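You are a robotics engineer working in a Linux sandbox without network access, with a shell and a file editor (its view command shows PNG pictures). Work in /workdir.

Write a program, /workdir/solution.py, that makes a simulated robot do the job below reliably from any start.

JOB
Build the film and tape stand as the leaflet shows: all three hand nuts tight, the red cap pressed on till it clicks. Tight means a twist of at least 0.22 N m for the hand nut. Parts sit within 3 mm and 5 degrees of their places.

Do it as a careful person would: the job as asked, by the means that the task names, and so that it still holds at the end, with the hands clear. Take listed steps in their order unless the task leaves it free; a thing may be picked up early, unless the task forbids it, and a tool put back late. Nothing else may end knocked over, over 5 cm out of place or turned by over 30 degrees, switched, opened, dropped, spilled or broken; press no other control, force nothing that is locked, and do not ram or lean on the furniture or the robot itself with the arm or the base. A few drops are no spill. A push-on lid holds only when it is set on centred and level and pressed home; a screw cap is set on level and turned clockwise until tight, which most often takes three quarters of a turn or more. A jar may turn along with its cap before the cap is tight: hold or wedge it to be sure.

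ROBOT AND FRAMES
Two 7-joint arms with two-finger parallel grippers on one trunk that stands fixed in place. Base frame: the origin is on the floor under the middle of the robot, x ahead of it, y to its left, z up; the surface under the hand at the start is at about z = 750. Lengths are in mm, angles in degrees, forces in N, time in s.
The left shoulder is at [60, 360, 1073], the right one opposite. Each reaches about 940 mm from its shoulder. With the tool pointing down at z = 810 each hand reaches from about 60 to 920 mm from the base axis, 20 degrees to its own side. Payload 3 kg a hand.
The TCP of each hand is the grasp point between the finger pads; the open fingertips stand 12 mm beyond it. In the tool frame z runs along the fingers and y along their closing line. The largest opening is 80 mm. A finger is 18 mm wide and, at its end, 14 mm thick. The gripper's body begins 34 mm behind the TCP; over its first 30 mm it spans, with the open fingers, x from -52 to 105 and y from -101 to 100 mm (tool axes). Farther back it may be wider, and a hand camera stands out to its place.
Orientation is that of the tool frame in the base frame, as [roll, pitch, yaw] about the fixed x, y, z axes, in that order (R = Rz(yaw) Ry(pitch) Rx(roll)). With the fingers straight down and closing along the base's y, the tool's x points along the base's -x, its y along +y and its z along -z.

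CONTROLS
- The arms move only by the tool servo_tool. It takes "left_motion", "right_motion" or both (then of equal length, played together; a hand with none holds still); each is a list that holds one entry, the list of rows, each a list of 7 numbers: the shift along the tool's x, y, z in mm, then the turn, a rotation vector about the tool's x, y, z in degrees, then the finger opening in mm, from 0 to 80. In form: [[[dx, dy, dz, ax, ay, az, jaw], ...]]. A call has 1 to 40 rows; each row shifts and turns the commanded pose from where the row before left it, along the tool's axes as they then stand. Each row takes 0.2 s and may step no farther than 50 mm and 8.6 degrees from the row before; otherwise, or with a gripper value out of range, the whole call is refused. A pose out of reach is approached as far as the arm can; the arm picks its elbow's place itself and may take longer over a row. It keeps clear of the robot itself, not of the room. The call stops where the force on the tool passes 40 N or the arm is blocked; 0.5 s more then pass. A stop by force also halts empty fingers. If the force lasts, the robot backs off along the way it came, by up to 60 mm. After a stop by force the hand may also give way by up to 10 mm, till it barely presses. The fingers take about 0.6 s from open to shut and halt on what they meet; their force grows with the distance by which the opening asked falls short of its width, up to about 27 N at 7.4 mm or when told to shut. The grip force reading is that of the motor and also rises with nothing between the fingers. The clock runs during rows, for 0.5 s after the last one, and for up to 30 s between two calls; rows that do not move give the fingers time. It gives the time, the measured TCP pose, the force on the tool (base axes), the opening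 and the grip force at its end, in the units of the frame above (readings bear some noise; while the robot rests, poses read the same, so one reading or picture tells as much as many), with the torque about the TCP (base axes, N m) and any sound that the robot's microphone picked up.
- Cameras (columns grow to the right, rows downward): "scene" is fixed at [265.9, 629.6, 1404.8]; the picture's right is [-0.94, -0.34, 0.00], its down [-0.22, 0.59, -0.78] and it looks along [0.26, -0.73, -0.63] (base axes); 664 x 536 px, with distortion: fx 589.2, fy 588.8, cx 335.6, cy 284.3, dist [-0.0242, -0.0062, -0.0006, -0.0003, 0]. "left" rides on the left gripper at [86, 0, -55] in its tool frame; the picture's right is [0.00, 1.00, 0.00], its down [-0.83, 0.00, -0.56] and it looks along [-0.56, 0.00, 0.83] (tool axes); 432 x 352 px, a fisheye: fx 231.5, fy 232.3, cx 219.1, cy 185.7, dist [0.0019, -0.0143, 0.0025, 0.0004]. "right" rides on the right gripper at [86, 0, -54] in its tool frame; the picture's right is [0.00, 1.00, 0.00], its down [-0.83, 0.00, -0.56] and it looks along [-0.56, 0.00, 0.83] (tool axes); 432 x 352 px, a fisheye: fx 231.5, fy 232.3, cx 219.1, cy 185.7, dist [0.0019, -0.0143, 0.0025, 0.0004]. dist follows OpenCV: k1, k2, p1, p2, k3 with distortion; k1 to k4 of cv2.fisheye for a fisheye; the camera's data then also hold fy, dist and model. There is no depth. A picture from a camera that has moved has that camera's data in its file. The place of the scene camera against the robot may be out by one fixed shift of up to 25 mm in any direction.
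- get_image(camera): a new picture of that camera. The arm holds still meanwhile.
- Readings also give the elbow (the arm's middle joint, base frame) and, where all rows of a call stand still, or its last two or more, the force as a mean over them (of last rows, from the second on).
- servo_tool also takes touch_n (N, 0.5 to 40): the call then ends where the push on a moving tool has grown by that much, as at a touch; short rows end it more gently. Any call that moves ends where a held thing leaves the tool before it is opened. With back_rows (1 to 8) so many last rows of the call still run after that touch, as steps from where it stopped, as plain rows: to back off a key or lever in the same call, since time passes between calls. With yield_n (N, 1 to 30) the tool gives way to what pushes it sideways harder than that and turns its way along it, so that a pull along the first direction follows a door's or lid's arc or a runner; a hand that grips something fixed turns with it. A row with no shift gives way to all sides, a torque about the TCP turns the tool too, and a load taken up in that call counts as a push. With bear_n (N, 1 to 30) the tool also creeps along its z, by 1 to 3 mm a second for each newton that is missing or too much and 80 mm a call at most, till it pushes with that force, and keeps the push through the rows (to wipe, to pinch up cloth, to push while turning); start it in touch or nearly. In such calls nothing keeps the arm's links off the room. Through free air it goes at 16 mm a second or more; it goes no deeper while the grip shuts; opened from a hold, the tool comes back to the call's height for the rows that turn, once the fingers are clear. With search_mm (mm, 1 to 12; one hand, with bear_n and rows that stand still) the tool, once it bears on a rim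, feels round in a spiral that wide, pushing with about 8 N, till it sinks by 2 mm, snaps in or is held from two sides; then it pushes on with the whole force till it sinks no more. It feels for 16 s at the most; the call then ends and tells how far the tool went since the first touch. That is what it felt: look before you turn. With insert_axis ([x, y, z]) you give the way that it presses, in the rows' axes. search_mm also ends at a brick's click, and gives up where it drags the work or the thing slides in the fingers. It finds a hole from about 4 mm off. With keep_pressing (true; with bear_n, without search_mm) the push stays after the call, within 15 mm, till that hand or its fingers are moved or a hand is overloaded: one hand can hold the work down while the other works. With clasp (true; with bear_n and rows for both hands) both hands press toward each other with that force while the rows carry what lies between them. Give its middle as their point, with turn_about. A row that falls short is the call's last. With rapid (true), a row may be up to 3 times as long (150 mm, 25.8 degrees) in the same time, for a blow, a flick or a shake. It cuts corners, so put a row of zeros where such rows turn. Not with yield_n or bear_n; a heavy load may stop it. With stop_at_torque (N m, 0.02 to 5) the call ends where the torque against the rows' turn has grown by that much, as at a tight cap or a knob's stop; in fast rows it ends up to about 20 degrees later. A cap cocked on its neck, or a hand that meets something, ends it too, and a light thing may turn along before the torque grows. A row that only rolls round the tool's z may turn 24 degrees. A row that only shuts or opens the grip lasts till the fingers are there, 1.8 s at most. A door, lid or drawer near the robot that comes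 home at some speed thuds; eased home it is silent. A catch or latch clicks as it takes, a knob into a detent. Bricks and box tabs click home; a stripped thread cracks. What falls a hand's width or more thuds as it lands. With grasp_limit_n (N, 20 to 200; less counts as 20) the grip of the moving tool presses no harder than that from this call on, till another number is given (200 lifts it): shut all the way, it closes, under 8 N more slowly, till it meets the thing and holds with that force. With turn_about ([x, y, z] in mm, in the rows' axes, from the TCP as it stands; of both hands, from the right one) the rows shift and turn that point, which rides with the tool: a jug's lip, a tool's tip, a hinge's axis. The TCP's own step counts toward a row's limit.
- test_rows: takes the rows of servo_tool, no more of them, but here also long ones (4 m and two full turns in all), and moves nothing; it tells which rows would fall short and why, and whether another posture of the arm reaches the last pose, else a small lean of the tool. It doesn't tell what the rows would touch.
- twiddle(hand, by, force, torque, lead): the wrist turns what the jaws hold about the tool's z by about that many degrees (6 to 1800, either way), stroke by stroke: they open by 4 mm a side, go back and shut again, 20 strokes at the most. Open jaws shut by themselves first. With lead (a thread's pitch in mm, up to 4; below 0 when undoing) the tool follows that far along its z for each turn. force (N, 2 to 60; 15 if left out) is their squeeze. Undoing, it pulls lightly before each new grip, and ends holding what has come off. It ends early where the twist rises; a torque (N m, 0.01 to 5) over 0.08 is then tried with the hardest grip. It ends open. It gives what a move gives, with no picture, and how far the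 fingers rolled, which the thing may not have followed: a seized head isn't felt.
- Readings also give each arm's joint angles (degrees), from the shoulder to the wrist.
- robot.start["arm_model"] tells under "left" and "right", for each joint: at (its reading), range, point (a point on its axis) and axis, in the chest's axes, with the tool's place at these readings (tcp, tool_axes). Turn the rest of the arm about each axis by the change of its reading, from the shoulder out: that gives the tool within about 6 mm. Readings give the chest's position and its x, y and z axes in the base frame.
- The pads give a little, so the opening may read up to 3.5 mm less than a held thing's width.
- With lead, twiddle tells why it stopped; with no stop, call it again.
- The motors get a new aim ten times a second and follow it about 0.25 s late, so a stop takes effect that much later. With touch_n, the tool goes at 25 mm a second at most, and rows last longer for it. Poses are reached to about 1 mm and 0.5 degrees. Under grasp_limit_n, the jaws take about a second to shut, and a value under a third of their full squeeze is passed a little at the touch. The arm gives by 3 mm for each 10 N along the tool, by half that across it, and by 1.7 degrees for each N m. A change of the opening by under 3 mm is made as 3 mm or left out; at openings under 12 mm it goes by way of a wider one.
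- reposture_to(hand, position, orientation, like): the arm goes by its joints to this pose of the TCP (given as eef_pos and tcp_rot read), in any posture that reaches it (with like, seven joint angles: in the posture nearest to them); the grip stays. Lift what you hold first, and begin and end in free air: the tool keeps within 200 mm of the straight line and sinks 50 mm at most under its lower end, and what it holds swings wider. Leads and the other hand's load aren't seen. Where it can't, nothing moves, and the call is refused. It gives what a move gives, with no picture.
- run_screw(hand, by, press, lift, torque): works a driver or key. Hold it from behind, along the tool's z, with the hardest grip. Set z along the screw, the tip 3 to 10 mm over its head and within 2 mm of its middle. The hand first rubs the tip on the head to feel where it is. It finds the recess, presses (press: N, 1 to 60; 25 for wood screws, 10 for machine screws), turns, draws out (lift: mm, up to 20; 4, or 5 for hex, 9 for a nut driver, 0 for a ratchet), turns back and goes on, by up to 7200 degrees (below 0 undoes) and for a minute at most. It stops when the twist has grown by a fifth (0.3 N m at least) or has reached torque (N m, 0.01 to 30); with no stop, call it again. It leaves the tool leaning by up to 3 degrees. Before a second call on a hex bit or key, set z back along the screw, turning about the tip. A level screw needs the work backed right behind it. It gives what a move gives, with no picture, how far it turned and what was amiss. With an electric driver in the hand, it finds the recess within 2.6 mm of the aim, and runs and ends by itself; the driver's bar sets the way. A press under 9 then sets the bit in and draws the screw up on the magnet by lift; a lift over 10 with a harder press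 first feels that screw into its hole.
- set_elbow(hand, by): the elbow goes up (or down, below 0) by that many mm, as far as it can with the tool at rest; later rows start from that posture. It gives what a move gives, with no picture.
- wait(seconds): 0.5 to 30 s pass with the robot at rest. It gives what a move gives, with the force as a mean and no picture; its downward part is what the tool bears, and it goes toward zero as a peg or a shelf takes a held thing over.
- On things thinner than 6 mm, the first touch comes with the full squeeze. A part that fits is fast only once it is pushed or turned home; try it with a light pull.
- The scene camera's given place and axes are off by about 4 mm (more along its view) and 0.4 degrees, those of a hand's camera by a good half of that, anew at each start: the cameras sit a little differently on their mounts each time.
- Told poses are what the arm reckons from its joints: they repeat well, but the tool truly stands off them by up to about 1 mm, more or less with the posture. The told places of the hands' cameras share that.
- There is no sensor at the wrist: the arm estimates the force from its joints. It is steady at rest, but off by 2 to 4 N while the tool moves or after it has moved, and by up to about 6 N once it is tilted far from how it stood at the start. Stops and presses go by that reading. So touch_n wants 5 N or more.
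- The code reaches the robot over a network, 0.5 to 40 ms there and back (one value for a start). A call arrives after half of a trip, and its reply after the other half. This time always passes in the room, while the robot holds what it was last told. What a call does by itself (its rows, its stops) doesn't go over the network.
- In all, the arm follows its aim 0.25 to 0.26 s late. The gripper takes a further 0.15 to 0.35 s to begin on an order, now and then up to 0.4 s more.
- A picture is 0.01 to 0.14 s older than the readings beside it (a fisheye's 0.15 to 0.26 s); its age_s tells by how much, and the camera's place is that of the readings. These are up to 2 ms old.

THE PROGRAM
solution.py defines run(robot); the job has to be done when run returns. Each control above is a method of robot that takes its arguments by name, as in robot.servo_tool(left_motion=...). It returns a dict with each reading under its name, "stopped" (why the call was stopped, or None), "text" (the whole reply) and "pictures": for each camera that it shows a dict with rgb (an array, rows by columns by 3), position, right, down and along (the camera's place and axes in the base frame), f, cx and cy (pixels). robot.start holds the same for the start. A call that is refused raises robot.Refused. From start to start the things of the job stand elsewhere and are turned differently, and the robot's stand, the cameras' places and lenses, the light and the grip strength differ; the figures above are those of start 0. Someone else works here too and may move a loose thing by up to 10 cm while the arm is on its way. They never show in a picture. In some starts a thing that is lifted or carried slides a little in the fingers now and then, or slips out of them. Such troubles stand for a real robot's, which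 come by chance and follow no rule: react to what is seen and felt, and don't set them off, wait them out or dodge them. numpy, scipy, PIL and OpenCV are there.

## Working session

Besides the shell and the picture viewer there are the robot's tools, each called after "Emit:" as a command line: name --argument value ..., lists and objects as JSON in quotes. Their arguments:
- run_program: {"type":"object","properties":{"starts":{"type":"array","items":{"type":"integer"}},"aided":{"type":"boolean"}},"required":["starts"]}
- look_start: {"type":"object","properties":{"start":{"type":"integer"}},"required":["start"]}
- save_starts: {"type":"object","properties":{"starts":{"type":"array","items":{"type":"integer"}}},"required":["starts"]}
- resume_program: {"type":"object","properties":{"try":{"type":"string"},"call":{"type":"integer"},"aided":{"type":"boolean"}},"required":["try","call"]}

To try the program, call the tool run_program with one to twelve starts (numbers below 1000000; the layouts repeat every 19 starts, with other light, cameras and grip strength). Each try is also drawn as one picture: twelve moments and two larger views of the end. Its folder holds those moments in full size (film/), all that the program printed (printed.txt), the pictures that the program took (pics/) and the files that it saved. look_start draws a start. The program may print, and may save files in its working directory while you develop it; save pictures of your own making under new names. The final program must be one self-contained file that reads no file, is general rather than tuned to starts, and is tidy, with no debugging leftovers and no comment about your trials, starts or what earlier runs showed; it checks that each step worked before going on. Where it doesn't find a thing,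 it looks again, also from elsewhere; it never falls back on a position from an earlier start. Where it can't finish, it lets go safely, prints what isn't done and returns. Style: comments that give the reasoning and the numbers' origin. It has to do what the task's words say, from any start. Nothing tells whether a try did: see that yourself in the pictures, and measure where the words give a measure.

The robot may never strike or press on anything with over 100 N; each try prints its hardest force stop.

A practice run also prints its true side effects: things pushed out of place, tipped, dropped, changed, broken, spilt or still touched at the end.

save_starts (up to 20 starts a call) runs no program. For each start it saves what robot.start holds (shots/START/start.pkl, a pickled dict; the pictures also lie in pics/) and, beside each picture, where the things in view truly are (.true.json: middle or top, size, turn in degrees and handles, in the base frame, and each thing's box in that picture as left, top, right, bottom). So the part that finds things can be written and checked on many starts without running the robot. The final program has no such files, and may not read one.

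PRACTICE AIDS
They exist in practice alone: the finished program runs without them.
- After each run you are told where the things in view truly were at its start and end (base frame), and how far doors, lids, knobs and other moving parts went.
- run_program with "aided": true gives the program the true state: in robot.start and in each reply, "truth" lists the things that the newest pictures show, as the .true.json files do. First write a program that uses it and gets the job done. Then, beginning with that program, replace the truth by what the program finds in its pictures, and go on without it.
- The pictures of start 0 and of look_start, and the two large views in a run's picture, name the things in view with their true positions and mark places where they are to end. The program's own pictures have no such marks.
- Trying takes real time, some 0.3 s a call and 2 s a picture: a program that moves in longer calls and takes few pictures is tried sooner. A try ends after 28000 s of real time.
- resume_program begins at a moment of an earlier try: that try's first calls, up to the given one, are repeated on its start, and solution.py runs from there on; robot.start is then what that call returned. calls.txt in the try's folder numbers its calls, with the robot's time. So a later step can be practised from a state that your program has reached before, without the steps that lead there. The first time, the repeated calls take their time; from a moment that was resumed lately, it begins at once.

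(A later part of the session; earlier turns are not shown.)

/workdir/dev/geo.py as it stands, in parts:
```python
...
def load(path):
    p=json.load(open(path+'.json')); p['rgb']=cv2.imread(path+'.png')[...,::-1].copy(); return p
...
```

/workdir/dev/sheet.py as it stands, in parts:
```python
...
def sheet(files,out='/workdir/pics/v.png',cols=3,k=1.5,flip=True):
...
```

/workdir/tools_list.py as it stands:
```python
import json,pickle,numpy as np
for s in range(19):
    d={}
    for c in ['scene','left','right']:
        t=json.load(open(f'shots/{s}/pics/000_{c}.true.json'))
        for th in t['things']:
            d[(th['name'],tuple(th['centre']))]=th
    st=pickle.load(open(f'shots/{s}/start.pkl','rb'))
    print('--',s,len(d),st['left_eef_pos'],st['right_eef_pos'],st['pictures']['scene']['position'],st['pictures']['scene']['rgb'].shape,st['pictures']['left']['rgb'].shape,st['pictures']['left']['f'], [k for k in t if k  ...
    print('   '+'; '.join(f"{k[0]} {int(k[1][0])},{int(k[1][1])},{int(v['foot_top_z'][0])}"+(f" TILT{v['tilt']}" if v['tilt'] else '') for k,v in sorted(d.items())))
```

```bash
cd /workdir; ls -la . dev src runs; cat dev/geo.py; cat dev/mot.py
```

```text
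.:
total 44
drwxr-xr-x  8 agent agent 4096 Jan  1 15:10 .
drwxr-xr-x 22 root  root  4096 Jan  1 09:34 ..
drwxr-xr-x  2 agent agent 4096 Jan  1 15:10 dev
drwxr-xr-x  2 agent agent 4096 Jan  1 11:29 pics
drwxr-xr-x 21 agent agent 4096 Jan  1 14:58 runs
drwxr-xr-x 21 agent agent 4096 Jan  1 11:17 shots
-rw-r--r--  1 agent agent 3356 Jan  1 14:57 solution.py
drwxr-xr-x  2 agent agent 4096 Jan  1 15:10 src
drwxr-xr-x  3 agent agent 4096 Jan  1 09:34 start0
-rw-r--r--  1 agent agent  712 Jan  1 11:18 tools_list.py

dev:
total 32
drwxr-xr-x 2 agent agent 4096 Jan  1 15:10 .
drwxr-xr-x 8 agent agent 4096 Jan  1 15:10 ..
-rw-r--r-- 1 agent agent 1937 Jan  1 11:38 exp.py
-rw-r--r-- 1 agent agent 1783 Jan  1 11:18 geo.py
-rw-r--r-- 1 agent agent 1479 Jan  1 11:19 mot.py
-rw-r--r-- 1 agent agent  691 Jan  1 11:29 sheet.py
-rw-r--r-- 1 agent agent 1193 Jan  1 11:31 side.py
-rw-r--r-- 1 agent agent 2013 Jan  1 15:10 stats.py

runs:
total 84
drwxr-xr-x 21 agent agent 4096 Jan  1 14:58 .
drwxr-xr-x  8 agent agent 4096 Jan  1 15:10 ..
drwxr-xr-x  3 agent agent 4096 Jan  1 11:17 002_start1
drwxr-xr-x  4 agent agent 4096 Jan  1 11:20 003_start11
drwxr-xr-x  4 agent agent 4096 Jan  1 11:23 004_start11
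drwxr-xr-x  4 agent agent 4096 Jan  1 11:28 005_start11
drwxr-xr-x  4 agent agent 4096 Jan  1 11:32 006_start9
drwxr-xr-x  4 agent agent 4096 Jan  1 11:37 007_start9
drwxr-xr-x  4 agent agent 4096 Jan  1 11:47 008_start9
drwxr-xr-x  4 agent agent 4096 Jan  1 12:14 009_start9
drwxr-xr-x  4 agent agent 4096 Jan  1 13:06 010_start9
drwxr-xr-x  4 agent agent 4096 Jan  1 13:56 011_start9
drwxr-xr-x  4 agent agent 4096 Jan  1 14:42 012_start9
drwxr-xr-x  4 agent agent 4096 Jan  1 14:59 013_start19
drwxr-xr-x  4 agent agent 4096 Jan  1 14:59 013_start21
drwxr-xr-x  4 agent agent 4096 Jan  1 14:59 013_start22
drwxr-xr-x  4 agent agent 4096 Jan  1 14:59 013_start24
drwxr-xr-x  4 agent agent 4096 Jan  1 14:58 013_start26
drwxr-xr-x  4 agent agent 4096 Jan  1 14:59 013_start27
drwxr-xr-x  4 agent agent 4096 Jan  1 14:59 013_start32
drwxr-xr-x  4 agent agent 4096 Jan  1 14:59 013_start37

src:
total 8
drwxr-xr-x 2 agent agent 4096 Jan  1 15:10 .
drwxr-xr-x 8 agent agent 4096 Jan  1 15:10 ..
import numpy as np, cv2, pickle, json
from scipy.spatial.transform import Rotation as Rot
def cam_R(p): return np.array([p['right'],p['down'],p['along']],float)
def project(p,X):
    X=np.atleast_2d(np.asarray(X,float)); c=(X-np.asarray(p['position']))@cam_R(p).T
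    d=p['dist']
    if p['model']=='fisheye':
        r=np.hypot(c[:,0],c[:,1]); th=np.arctan2(r,c[:,2]); t2=th*th
        td=th*(1+t2*(d[0]+t2*(d[1]+t2*(d[2]+t2*d[3]))))
        s=td/np.maximum(r,1e-9); x,y=c[:,0]*s,c[:,1]*s
    else:
        x,y=c[:,0]/c[:,2],c[:,1]/c[:,2]; r2=x*x+y*y
        k=1+r2*(d[0]+r2*(d[1]+r2*d[4]))
        x,y=x*k+2*d[2]*x*y+d[3]*(r2+2*x*x), y*k+d[2]*(r2+2*y*y)+2*d[3]*x*y
    return np.stack([p['f']*x+p['cx'],p['fy']*y+p['cy']],1)
def rays(p,uv):
    uv=np.atleast_2d(np.asarray(uv,float)); x=(uv[:,0]-p['cx'])/p['f']; y=(uv[:,1]-p['cy'])/p['fy']; d=p['dist']
    if p['model']=='fisheye':
        td=np.hypot(x,y); th=td.copy()
        for _ in range(8):
            t2=th*th; th=td/(1+t2*(d[0]+t2*(d[1]+t2*(d[2]+t2*d[3]))))
        s=np.sin(th)/np.maximum(td,1e-9); c=np.stack([x*s,y*s,np.cos(th)],1)
    else:
        q=cv2.undistortPoints(np.stack([x,y],1)[:,None],np.eye(3),np.array(d))[:,0]
        c=np.c_[q,np.ones(len(q))]; c/=np.linalg.norm(c,axis=1)[:,None]
    return c@cam_R(p)
def on_plane(p,uv,z):
    r=rays(p,uv); o=np.asarray(p['position']); return o+r*((z-o[2])/r[:,2])[:,None]
def load(path):
    p=json.load(open(path+'.json')); p['rgb']=cv2.imread(path+'.png')[...,::-1].copy(); return p
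def start(s): return pickle.load(open(f'/workdir/shots/{s}/start.pkl','rb'))
def tri(ps,uvs):
    A=np.zeros((3,3));b=np.zeros(3)
    for p,uv in zip(ps,uvs):
        r=rays(p,uv)[0];M=np.eye(3)-np.outer(r,r);A+=M;b+=M@np.asarray(p['position'])
    return np.linalg.solve(A,b)
import numpy as np
from scipy.spatial.transform import Rotation as Rot
DOWN=np.diag([-1.,1.,-1.])
def Rz(a): return Rot.from_euler('z',a,degrees=True).as_matrix()
def Ry(a): return Rot.from_euler('y',a,degrees=True).as_matrix()
def Rx(a): return Rot.from_euler('x',a,degrees=True).as_matrix()
class Arm:
    def __init__(s,robot,side,state):
        s.r=robot;s.side=side;s.st=state;s.jaw=80.
    @property
    def pos(s): return np.array(s.st['last'][s.side+'_eef_pos'],float)
    @property
    def R(s): return Rot.from_euler('xyz',s.st['last'][s.side+'_tcp_rot'],degrees=True).as_matrix()
    def rows(s,pos,R,jaw,step=40,astep=8,p0=None,R0=None):
        p0=s.pos if p0 is None else p0;R0=s.R if R0 is None else R0
        d=np.asarray(pos,float)-p0; rv=Rot.from_matrix(R0.T@R).as_rotvec()
        n=max(1,int(np.ceil(max(np.linalg.norm(d)/step,np.degrees(np.linalg.norm(rv))/astep))))
        out=[]
        for i in range(n):
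            Ri=R0@Rot.from_rotvec(rv*i/n).as_matrix()
            out.append([*(Ri.T@d/n),*np.degrees(rv/n),jaw])
        return [[float(v) for v in r] for r in out]
    def send(s,rows,**kw):
        r=s.r.servo_tool(**{s.side+'_motion':[rows]},**kw); s.st['last']=r; return r
    def go(s,pos,R=None,jaw=None,step=40,hold=0,**kw):
        if R is None:R=s.R
        if jaw is not None:s.jaw=jaw
        rows=s.rows(pos,R,s.jaw,step)+[[0,0,0,0,0,0,s.jaw]]*hold
        for i in range(0,len(rows),40): r=s.send(rows[i:i+40],**kw)
        return r
```

```bash
cd /workdir; cat solution.py; cat dev/exp.py; cat dev/sheet.py; cat dev/side.py; python3 tools_list.py 2>/dev/null | head -80
```

```text
import numpy as np
from scipy.spatial.transform import Rotation as Rot
DOWN=np.diag([-1.,1.,-1.])
def Rz(a): return Rot.from_euler('z',a,degrees=True).as_matrix()
def Ry(a): return Rot.from_euler('y',a,degrees=True).as_matrix()
def Rx(a): return Rot.from_euler('x',a,degrees=True).as_matrix()
class Arm:
    def __init__(s,robot,side,state):
        s.r=robot;s.side=side;s.st=state;s.jaw=80.
    @property
    def pos(s): return np.array(s.st['last'][s.side+'_eef_pos'],float)
    @property
    def R(s): return Rot.from_euler('xyz',s.st['last'][s.side+'_tcp_rot'],degrees=True).as_matrix()
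    def rows(s,pos,R,jaw,step=40,astep=8,p0=None,R0=None):
        p0=s.pos if p0 is None else p0;R0=s.R if R0 is None else R0
        d=np.asarray(pos,float)-p0; rv=Rot.from_matrix(R0.T@R).as_rotvec()
        n=max(1,int(np.ceil(max(np.linalg.norm(d)/step,np.degrees(np.linalg.norm(rv))/astep))))
        out=[]
        for i in range(n):
            Ri=R0@Rot.from_rotvec(rv*i/n).as_matrix()
            out.append([*(Ri.T@d/n),*np.degrees(rv/n),jaw])
        return [[float(v) for v in r] for r in out]
    def send(s,rows,**kw):
        r=s.r.servo_tool(**{s.side+'_motion':[rows]},**kw); s.st['last']=r; return r
    def go(s,pos,R=None,jaw=None,step=40,hold=0,**kw):
        if R is None:R=s.R
        if jaw is not None:s.jaw=jaw
        rows=s.rows(pos,R,s.jaw,step)+[[0,0,0,0,0,0,s.jaw]]*hold
        for i in range(0,len(rows),40): r=s.send(rows[i:i+40],**kw)
        return r
import pickle
def run(robot):
    st={'last':robot.start}
    L=Arm(robot,'left',st);Rr=Arm(robot,'right',st)
    T=robot.start['truth']
    g=[t for t in T if t['name']=='film guide'][0]['centre']
    b=np.array([g[0]-190,g[1]+301,0.])
    out={'start':robot.start['pictures'],'truth':T,'b':b,'views':[]}
    def shot(A,tag,pos,yaw,pitch):
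        A.go(pos,Rz(yaw)@Ry(-pitch)@DOWN,hold=2)
        s=st['last']
        r=robot.get_image(camera=A.side)
        out['views'].append(dict(tag=tag,side=A.side,pic=r['pictures'][A.side],pos=A.pos,R=A.R,jaw=s[A.side+'_gripper_width'],truth=r['truth']))
    park={'left':[430,430,1060],'right':[430,-520,1060]}
    Rr.go(park['right'],DOWN)
    for A,sg in ((L,1),(Rr,-1)):
        for yaw,pitch,back in ((0,0,100),(-70,-10,45),(-140,-20,0),(-70,10,150),(0,-15,20),(60,0,100)):
            d=np.array([np.cos(np.radians(yaw*sg)),np.sin(np.radians(yaw*sg)),0])
            shot(A,'cal',b-back*d+[0,0,985],yaw*sg,pitch)
        for dy in (120,340):
            shot(A,'survey',b+[110,sg*dy,1010],0,-10)
        shot(A,'survey',b+[-20,sg*340,1010],0,-5)
        names=['tape hub','clear tape roll','red tape roll','hand nut','pin cap'] if sg>0 else ['cover disc','brake pad','film seat','black film roll','film cone','brass spacer','film guide']
        done=set()
        for t in T:
            if t['name'] in names and t['name'] not in done:
                c=t['centre']
                if np.hypot(c[0]-60,c[1]-sg*360)>770: continue
                done.add(t['name'])
                near=abs(c[0]-b[0]-15)<130 and abs(c[1]-b[1]+128)<130
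                shot(A,t['name'],[c[0],c[1],960],0,0)
                if not near: shot(A,t['name'],[c[0],c[1],max(870,t['foot_top_z'][1]+40)],0,0)
                A.go([c[0],c[1],960])
        A.go([A.pos[0],A.pos[1],1000]);A.go(park[A.side],DOWN)
    pickle.dump(out,open('data.pkl','wb'))
import json,time
def setup(robot):
    global st,L,Rr,rob
    rob=robot
    st={'last':robot.start}
    L=Arm(robot,'left',st);Rr=Arm(robot,'right',st)
    for A in (L,Rr): A.jaw=80. if robot.start[A.side+'_gripper_force']<5 else 0.
def show(A,r,tag):
    s=A.side
    extra={k:v for k,v in r.items() if not k.startswith(('left_','right_','chest','left joints','right joints')) and k not in('text','truth','pictures','time_s','stopped','stops so far') and not k.startswith('stopped in')}
    print(f"{tag:8s} t={r['time_s']}",r[s+'_eef_pos'],r[s+'_tcp_rot'],'F',r[s+'_force'],'T',r[s+'_wrist_torque'],'w',r[s+'_gripper_width'],r[s+'_gripper_force'],(r['stopped'] or '')[11:70],extra or '')
def still(A,n=3,jaw=None,**kw):
    if jaw is not None:A.jaw=jaw
    return A.send([[0,0,0,0,0,0,A.jaw]]*n,**kw)
def tr(name):
    r=rob.get_image(camera='scene')
    for t in r['truth']:
        if t['name']==name: print('   truth',name,t['centre'],t['tilt'],t['yaw'],t['foot_top_z'])
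def pick(A,x,y,z,R=DOWN,up=980,op=80):
    A.go([A.pos[0],A.pos[1],max(up,A.pos[2])],jaw=op)
    A.go([x,y,up],R)
    A.go([x,y,z+30],R); rob.get_image(camera=A.side)
    show(A,A.go([x,y,z],R,step=10,hold=1),'down')
    show(A,still(A,1,0),'shut')
    show(A,A.go([x,y,up],R),'up'); rob.get_image(camera=A.side)
def put(A,x,y,ztouch,zend,R=DOWN,up=980,opn=10,release=True):
    A.go([x,y,up],R)
    A.go([x,y,ztouch+6],R); show(A,A.go([x,y,ztouch+5],R,hold=1),'over'); rob.get_image(camera=A.side)
    for k in range(4):
        r=A.go([x,y,zend],R,step=4,touch_n=8); show(A,r,'lower')
        if not r['stopped'] or A.pos[2]<zend+4: break
        r=still(A,3,bear_n=8,search_mm=4); show(A,r,'search')
        x,y=A.pos[:2]
    rob.get_image(camera=A.side)
    if not release: return
    show(A,still(A,3,min(80,r[A.side+'_gripper_width']+opn)),'open')
    p=A.pos
    show(A,A.go([p[0],p[1],up],R),'away')
PA,PB,PP,PC=(523,25),(523,-87),(483,-168),(538,-217)
import sys,glob,cv2,numpy as np,os
def sheet(files,out='/workdir/pics/v.png',cols=3,k=1.5,flip=True):
    ims=[]
    for x in files:
        im=cv2.imread(x) if isinstance(x,str) else x
        if flip: im=im[::-1,::-1]
        im=cv2.resize(im,None,fx=k,fy=k,interpolation=cv2.INTER_CUBIC)
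        if isinstance(x,str): cv2.putText(im,os.path.basename(x)[:-4],(5,18),0,0.55,(0,255,255),1)
        ims.append(im)
    h=max(i.shape[0] for i in ims);w=max(i.shape[1] for i in ims)
    ims=[np.pad(i,((0,h-i.shape[0]),(0,w-i.shape[1]),(0,0))) for i in ims]
    while len(ims)%cols: ims.append(ims[0]*0)
    cv2.imwrite(out,np.vstack([np.hstack(ims[i:i+cols]) for i in range(0,len(ims),cols)]))
# rectified view on the vertical plane through an axis, facing the camera; grid in mm
from geo import *
def side(p,x,y,z0,z1,w,k=6,gain=1.0,grid=10):
    c=np.asarray(p['position']); d=np.array([x-c[0],y-c[1],0]);d/=np.linalg.norm(d); u=np.array([d[1],-d[0],0])
    U,Z=np.meshgrid(np.arange(-w,w,1/k),np.arange(z1,z0,-1/k))
    X=np.array([x,y,0])+U[...,None]*u;X[...,2]=Z
    uv=project(p,X.reshape(-1,3)).reshape(*U.shape,2).astype('f4')
    im=cv2.remap(p['rgb'],uv[...,0],uv[...,1],cv2.INTER_CUBIC)[...,::-1]
    im=np.clip(im*gain,0,255).astype('u1').copy()
    for z in range(int(np.ceil(z0/grid))*grid,int(z1),grid):
        v=int((z1-z)*k);cv2.line(im,(0,v),(12,v),(0,255,255),1);cv2.putText(im,str(z),(14,v+4),0,.35,(0,255,255),1)
    for a in range(-int(w//grid)*grid,int(w),grid):
        v=int((a+w)*k);cv2.line(im,(v,0),(v,10),(0,255,255),1)
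    return im
def top(p,x,y,z,w,k=6,gain=1.0):
    A,B=np.meshgrid(np.arange(-w,w,1/k),np.arange(-w,w,1/k))
    X=np.stack([x-B,y-A,A*0+z],-1)
    uv=project(p,X.reshape(-1,3)).reshape(*A.shape,2).astype('f4')
    im=cv2.remap(p['rgb'],uv[...,0],uv[...,1],cv2.INTER_CUBIC)[...,::-1]
    return np.clip(im*gain,0,255).astype('u1').copy()
-- 0 16 [666.1, 144.9, 1073.8] [463.3, -272.6, 1013.8] [ 265.9  629.6 1404.8] (536, 664, 3) (352, 432, 3) 231.5 []
   black film roll 665,-583,748 TILT12; brake pad 826,-410,750; brass spacer 696,-146,756; clear tape roll 643,255,756; cover disc 513,-509,756; cover disc 513,-385,756; film cone 623,-358,756; film guide 713,-440,756; film seat 809,-505,750; hand nut 633,5,756; hand nut 661,-236,756; hand nut 706,-50,756; pin cap 644,-158,756; red tape roll 668,96,756; tape hub 468,262,756; tape hub 494,114,756
-- 1 16 [636.7, 227.4, 1076.7] [577.9, -308.3, 1038.5] [ 166.9  657.1 1411.8] (536, 664, 3) (352, 432, 3) 231.5 []
   black film roll 665,-454,756; brake pad 760,-265,756; brass spacer 675,57,756; clear tape roll 730,335,756; cover disc 468,-286,749 TILT5; cover disc 563,-409,756; film cone 703,-175,756; film guide 763,-340,756; film seat 880,-357,750; hand nut 687,-102,756; hand nut 692,-45,756; hand nut 733,76,756; pin cap 755,-140,756; red tape roll 718,196,756; tape hub 491,345,748 TILT7; tape hub 493,206,749 TILT7
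-- 2 16 [620.9, 299.9, 1065.1] [546.1, -254.7, 1104.8] [ 388.2  164.6 1879.7] (536, 664, 3) (352, 432, 3) 231.5 []
   black film roll 739,-398,756; brake pad 851,-372,750 TILT14; brass spacer 769,-137,756; clear tape roll 768,378,756; cover disc 522,-226,750 TILT5; cover disc 613,-359,756; film cone 723,-208,756; film guide 813,-290,756; film seat 733,-295,756; hand nut 765,-39,756; hand nut 797,120,756; hand nut 802,37,756; pin cap 791,-87,756; red tape roll 768,246,756; tape hub 569,456,748 TILT6; tape hub 584,320,756
-- 3 16 [514.1, 161.6, 998.2] [471.1, -317.3, 1051.2] [ 320.3  133.9 1823. ] (536, 664, 3) (352, 432, 3) 231.5 []
   black film roll 706,-517,756; brake pad 872,-444,750; brass spacer 692,-154,756; clear tape roll 806,303,749 TILT6; cover disc 563,-459,756; cover disc 563,-335,756; film cone 684,-303,756; film guide 763,-390,756; film seat 686,-429,756; hand nut 674,45,756; hand nut 686,-18,756; hand nut 724,-101,756; pin cap 756,0,756; red tape roll 713,162,756; tape hub 535,324,756; tape hub 573,150,756
-- 4 16 [663.2, 213.1, 1052.9] [452.1, -250.3, 1088.7] [ 197.5  708.  1471.5] (536, 664, 3) (352, 432, 3) 231.5 []
   black film roll 612,-463,756; brake pad 653,-339,756; brass spacer 661,-11,756; clear tape roll 721,335,756; cover disc 513,-409,756; cover disc 513,-285,756; film cone 623,-258,756; film guide 713,-340,756; film seat 737,-412,756; hand nut 630,-162,756; hand nut 709,-16,756; hand nut 714,-83,756; pin cap 718,-150,756; red tape roll 685,194,756; tape hub 454,400,749 TILT7; tape hub 523,200,756
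-- 5 16 [601.5, 101.2, 1081.3] [602.9, -320.7, 1055.9] [ -13.6  685.3 1238.4] (536, 664, 3) (352, 432, 3) 231.5 []
   black film roll 608,-545,756; brake pad 710,-365,756; brass spacer 703,-306,756; clear tape roll 681,241,756; cover disc 513,-509,756; cover disc 513,-385,756; film cone 623,-358,756; film guide 713,-440,756; film seat 786,-502,750; hand nut 680,8,756; hand nut 690,-246,756; hand nut 709,-64,756; pin cap 709,-169,756; red tape roll 668,96,756; tape hub 417,121,748 TILT5; tape hub 480,293,748 TILT8
-- 6 16 [605.9, 282.8, 1061.4] [584.0, -114.7, 1066.0] [  -5.1  655.4 1436.6] (536, 664, 3) (352, 432, 3) 231.5 []
   black film roll 626,-354,756; brake pad 811,-283,750; brass spacer 629,1,756; clear tape roll 652,454,756; cover disc 502,-181,756; cover disc 513,-309,756; film cone 623,-158,756; film guide 713,-240,756; film seat 614,-249,756; hand nut 672,66,756; hand nut 690,136,756; hand nut 717,-22,756; pin cap 621,168,756; red tape roll 656,302,756; tape hub 476,307,756; tape hub 502,464,756
-- 7 16 [626.4, 253.8, 1089.7] [502.8, -202.0, 1046.1] [ 375.7  229.8 1830.4] (536, 664, 3) (352, 432, 3) 231.5 []
   black film roll 725,-384,756; brake pad 901,-259,750; brass spacer 760,-34,756; clear tape roll 739,399,756; cover disc 516,-234,749 TILT5; cover disc 611,-384,756; film cone 723,-208,756; film guide 813,-290,756; film seat 844,-372,756; hand nut 715,2,756; hand nut 779,139,756; hand nut 820,61,756; pin cap 776,-105,756; red tape roll 768,246,756; tape hub 586,439,756; tape hub 594,304,756
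-- 8 16 [653.5, 211.0, 1068.6] [532.6, -225.9, 1059.0] [ 131.7  658.7 1305. ] (536, 664, 3) (352, 432, 3) 231.5 []
   black film roll 752,-465,756; brake pad 940,-326,750; brass spacer 764,-164,756; clear tape roll 732,349,756; cover disc 613,-409,756; cover disc 613,-285,756; film cone 723,-258,756; film guide 813,-340,756; film seat 733,-345,756; hand nut 757,110,756; hand nut 766,-14,756; hand nut 820,-51,756; pin cap 714,16,756; red tape roll 768,196,756; tape hub 526,325,748 TILT5; tape hub 623,200,756
-- 9 16 [614.9, 219.2, 1013.1] [617.8, -285.7, 1024.2] [ 137.7  655.  1413.6] (536, 664, 3) (352, 432, 3) 231.5 []
   black film roll 652,-500,756; brake pad 710,-315,756; brass spacer 703,-196,756; clear tape roll 723,293,756; cover disc 513,-459,756; cover disc 513,-335,756; film cone 703,-93,756; film guide 713,-390,756; film seat 813,-439,750; hand nut 623,-230,756; hand nut 637,34,756; hand nut 694,7,756; pin cap 643,-85,756; red tape roll 668,146,756; tape hub 489,328,756; tape hub 523,150,756
-- 10 16 [647.4, 257.8, 1011.0] [546.9, -269.0, 1022.9] [ 169.1 -356.8 2139.4] (536, 664, 3) (352, 432, 3) 231.5 []
   black film roll 658,-432,756; brake pad 763,-410,749 TILT9; brass spacer 669,117,756; clear tape roll 706,355,756; cover disc 513,-285,756; cover disc 514,-447,756; film cone 623,-258,756; film guide 713,-340,756; film seat 633,-345,756; hand nut 643,45,756; hand nut 708,-45,756; hand nut 717,28,756; pin cap 647,-124,756; red tape roll 646,205,756; tape hub 477,210,756; tape hub 529,355,756
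-- 11 16 [576.0, 301.4, 1044.8] [569.8, -286.9, 1061.9] [ 219.5   19.6 1866.8] (536, 664, 3) (352, 432, 3) 231.5 []
   black film roll 736,-482,748 TILT10; brake pad 800,-341,750; brass spacer 614,16,756; clear tape roll 733,349,756; cover disc 513,-409,756; cover disc 513,-285,756; film cone 634,-198,756; film guide 713,-340,756; film seat 626,-361,756; hand nut 623,91,756; hand nut 692,-102,756; hand nut 705,80,756; pin cap 691,2,756; red tape roll 668,196,756; tape hub 419,212,749 TILT5; tape hub 439,343,748 TILT7
-- 12 16 [553.9, 122.9, 1071.1] [554.6, -315.4, 1004.2] [ 375.7 -236.6 1814.8] (536, 664, 3) (352, 432, 3) 231.5 []
   black film roll 683,-512,756; brake pad 760,-315,756; brass spacer 781,-19,756; clear tape roll 755,293,756; cover disc 560,-483,756; cover disc 563,-335,756; film cone 673,-308,756; film guide 763,-390,756; film seat 831,-398,750; hand nut 686,-105,756; hand nut 768,-86,756; hand nut 770,-149,756; pin cap 685,-206,756; red tape roll 718,146,756; tape hub 531,149,756; tape hub 579,287,756
-- 13 16 [514.8, 170.7, 1075.5] [527.1, -234.0, 1054.5] [ 143.1  649.9 1289.3] (536, 664, 3) (352, 432, 3) 231.5 []
   black film roll 729,-495,756; brake pad 738,-314,756; brass spacer 712,-209,756; clear tape roll 718,278,756; cover disc 563,-459,756; cover disc 563,-335,756; film cone 697,-133,756; film guide 763,-390,756; film seat 817,-412,749 TILT8; hand nut 698,-18,756; hand nut 726,55,756; hand nut 751,-9,756; pin cap 700,-249,756; red tape roll 718,146,756; tape hub 536,172,756; tape hub 544,311,756
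-- 14 16 [536.7, 245.4, 1095.9] [545.1, -274.2, 1012.4] [  -2.1  589.4 1377.1] (536, 664, 3) (352, 432, 3) 231.5 []
   black film roll 669,-485,749 TILT10; brake pad 637,-357,756; brass spacer 616,23,756; clear tape roll 733,327,756; cover disc 513,-285,756; cover disc 514,-454,756; film cone 644,-220,756; film guide 713,-340,756; film seat 787,-405,750; hand nut 633,105,756; hand nut 646,-79,756; hand nut 703,100,756; pin cap 668,-39,756; red tape roll 668,196,756; tape hub 439,321,749 TILT7; tape hub 523,200,756
-- 15 16 [555.8, 174.1, 1029.1] [487.0, -219.5, 1008.8] [ 223.8 -201.6 2178.8] (536, 664, 3) (352, 432, 3) 231.5 []
   black film roll 735,-500,756; brake pad 858,-346,750; brass spacer 763,-159,756; clear tape roll 781,296,756; cover disc 546,-485,756; cover disc 563,-335,756; film cone 680,-114,756; film guide 763,-390,756; film seat 683,-395,756; hand nut 683,55,756; hand nut 741,54,756; hand nut 757,-39,756; pin cap 742,-224,756; red tape roll 718,146,756; tape hub 500,347,747 TILT7; tape hub 573,150,756
-- 16 16 [486.1, 253.0, 1062.8] [577.5, -239.5, 1004.9] [ 200.8  765.  1187.2] (536, 664, 3) (352, 432, 3) 231.5 []
   black film roll 719,-445,756; brake pad 883,-361,750; brass spacer 702,-12,756; clear tape roll 640,330,756; cover disc 563,-409,756; cover disc 563,-285,756; film cone 700,-107,756; film guide 763,-340,756; film seat 741,-281,756; hand nut 702,158,756; hand nut 758,152,756; hand nut 772,-85,756; pin cap 748,-10,756; red tape roll 783,308,756; tape hub 508,336,756; tape hub 573,200,756
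-- 17 16 [561.7, 160.8, 1085.9] [503.0, -300.2, 1043.2] [ 218.8  737.  1168.9] (536, 664, 3) (352, 432, 3) 231.5 []
   black film roll 611,-567,756; brake pad 809,-477,750; brass spacer 622,-165,756; clear tape roll 668,228,756; cover disc 507,-544,756; cover disc 513,-385,756; film cone 623,-358,756; film guide 713,-440,756; film seat 633,-445,756; hand nut 662,-230,756; hand nut 671,-22,756; hand nut 708,-171,756; pin cap 724,-123,756; red tape roll 668,96,756; tape hub 427,93,750 TILT5; tape hub 451,267,756
-- 18 16 [505.7, 182.2, 1067.6] [553.7, -217.4, 1010.1] [-168.1  865.3 1559.4] (536, 664, 3) (352, 432, 3) 231.5 []
   black film roll 763,-434,748 TILT10; brake pad 824,-346,750; brass spacer 616,-44,756; clear tape roll 757,349,749 TILT6; cover disc 513,-409,756; cover disc 513,-285,756; film cone 708,-112,756; film guide 713,-340,756; film seat 627,-271,756; hand nut 637,-183,756; hand nut 662,93,756; hand nut 675,-26,756; pin cap 722,-27,756; red tape roll 668,196,756; tape hub 508,384,756; tape hub 523,200,756
```

View /workdir/start0/pics/000_scene.png

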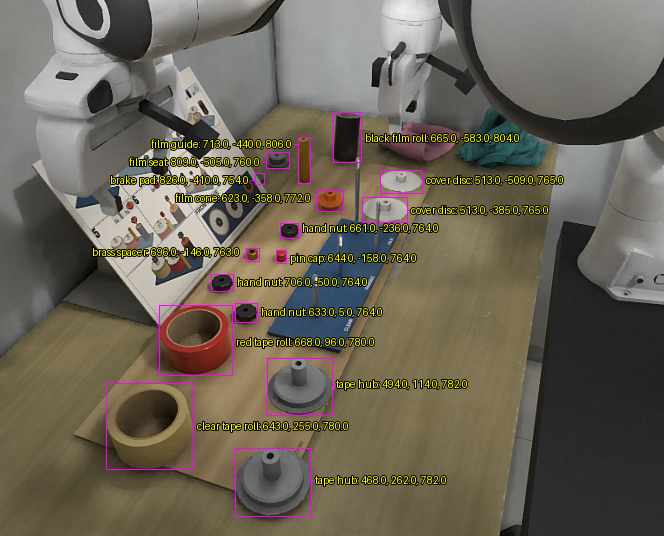

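```bash
cd /workdir; cat > /tmp/v.py <<'E'
import sys;sys.path.insert(0,'dev')
import pickle,numpy as np
from sheet import sheet
D=pickle.load(open('runs/013_start21/data.pkl','rb'))
print([(i,v['tag'],v['side']) for i,v in enumerate(D['views'])])
vs=[v for v in D['views'] if v['tag'] in('cal','survey') and v['side']=='right']
sheet([v['pic']['rgb'][...,::-1].copy() for v in vs],cols=3,k=1.2,flip=False)
print({k:(v if k!='rgb' else v.shape) for k,v in vs[0]['pic'].items()})
print(D['truth'][0])
E
python3 /tmp/v.py
```

```text
[(0, 'cal', 'left'), (1, 'cal', 'left'), (2, 'cal', 'left'), (3, 'cal', 'left'), (4, 'cal', 'left'), (5, 'cal', 'left'), (6, 'survey', 'left'), (7, 'survey', 'left'), (8, 'survey', 'left'), (9, 'tape hub', 'left'), (10, 'tape hub', 'left'), (11, 'clear tape roll', 'left'), (12, 'clear tape roll', 'left'), (13, 'red tape roll', 'left'), (14, 'red tape roll', 'left'), (15, 'cal', 'right'), (16, 'cal', 'right'), (17, 'cal', 'right'), (18, 'cal', 'right'), (19, 'cal', 'right'), (20, 'cal', 'right'), (21, 'survey', 'right'), (22, 'survey', 'right'), (23, 'survey', 'right'), (24, 'cover disc', 'right'), (25, 'film seat', 'right'), (26, 'film seat', 'right'), (27, 'black film roll', 'right'), (28, 'black film roll', 'right'), (29, 'film cone', 'right'), (30, 'brass spacer', 'right'), (31, 'brass spacer', 'right'), (32, 'film guide', 'right'), (33, 'film guide', 'right')]
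{'position': array([ 438. ,   11.4, 1038.2]), 'right': array([-5.0e-04,  1.0e+00,  2.1e-03]), 'down': array([ 8.264e-01, -7.000e-04,  5.632e-01]), 'along': array([ 0.5632,  0.002 , -0.8264]), 'f': 231.5, 'cx': 219.1, 'cy': 185.7, 'fy': 232.3, 'dist': array([ 0.0019, -0.0143,  0.0025,  0.0004]), 'model': 'fisheye', 'age_s': 0.151, 'rgb': (352, 432, 3)}
{'name': 'tape hub', 'centre': [584.0, 320.0, 782.0], 'size': [92.0, 92.0, 53.0], 'yaw': 12.0, 'tilt': 0, 'foot_top_z': [756.0, 809.0]}
```

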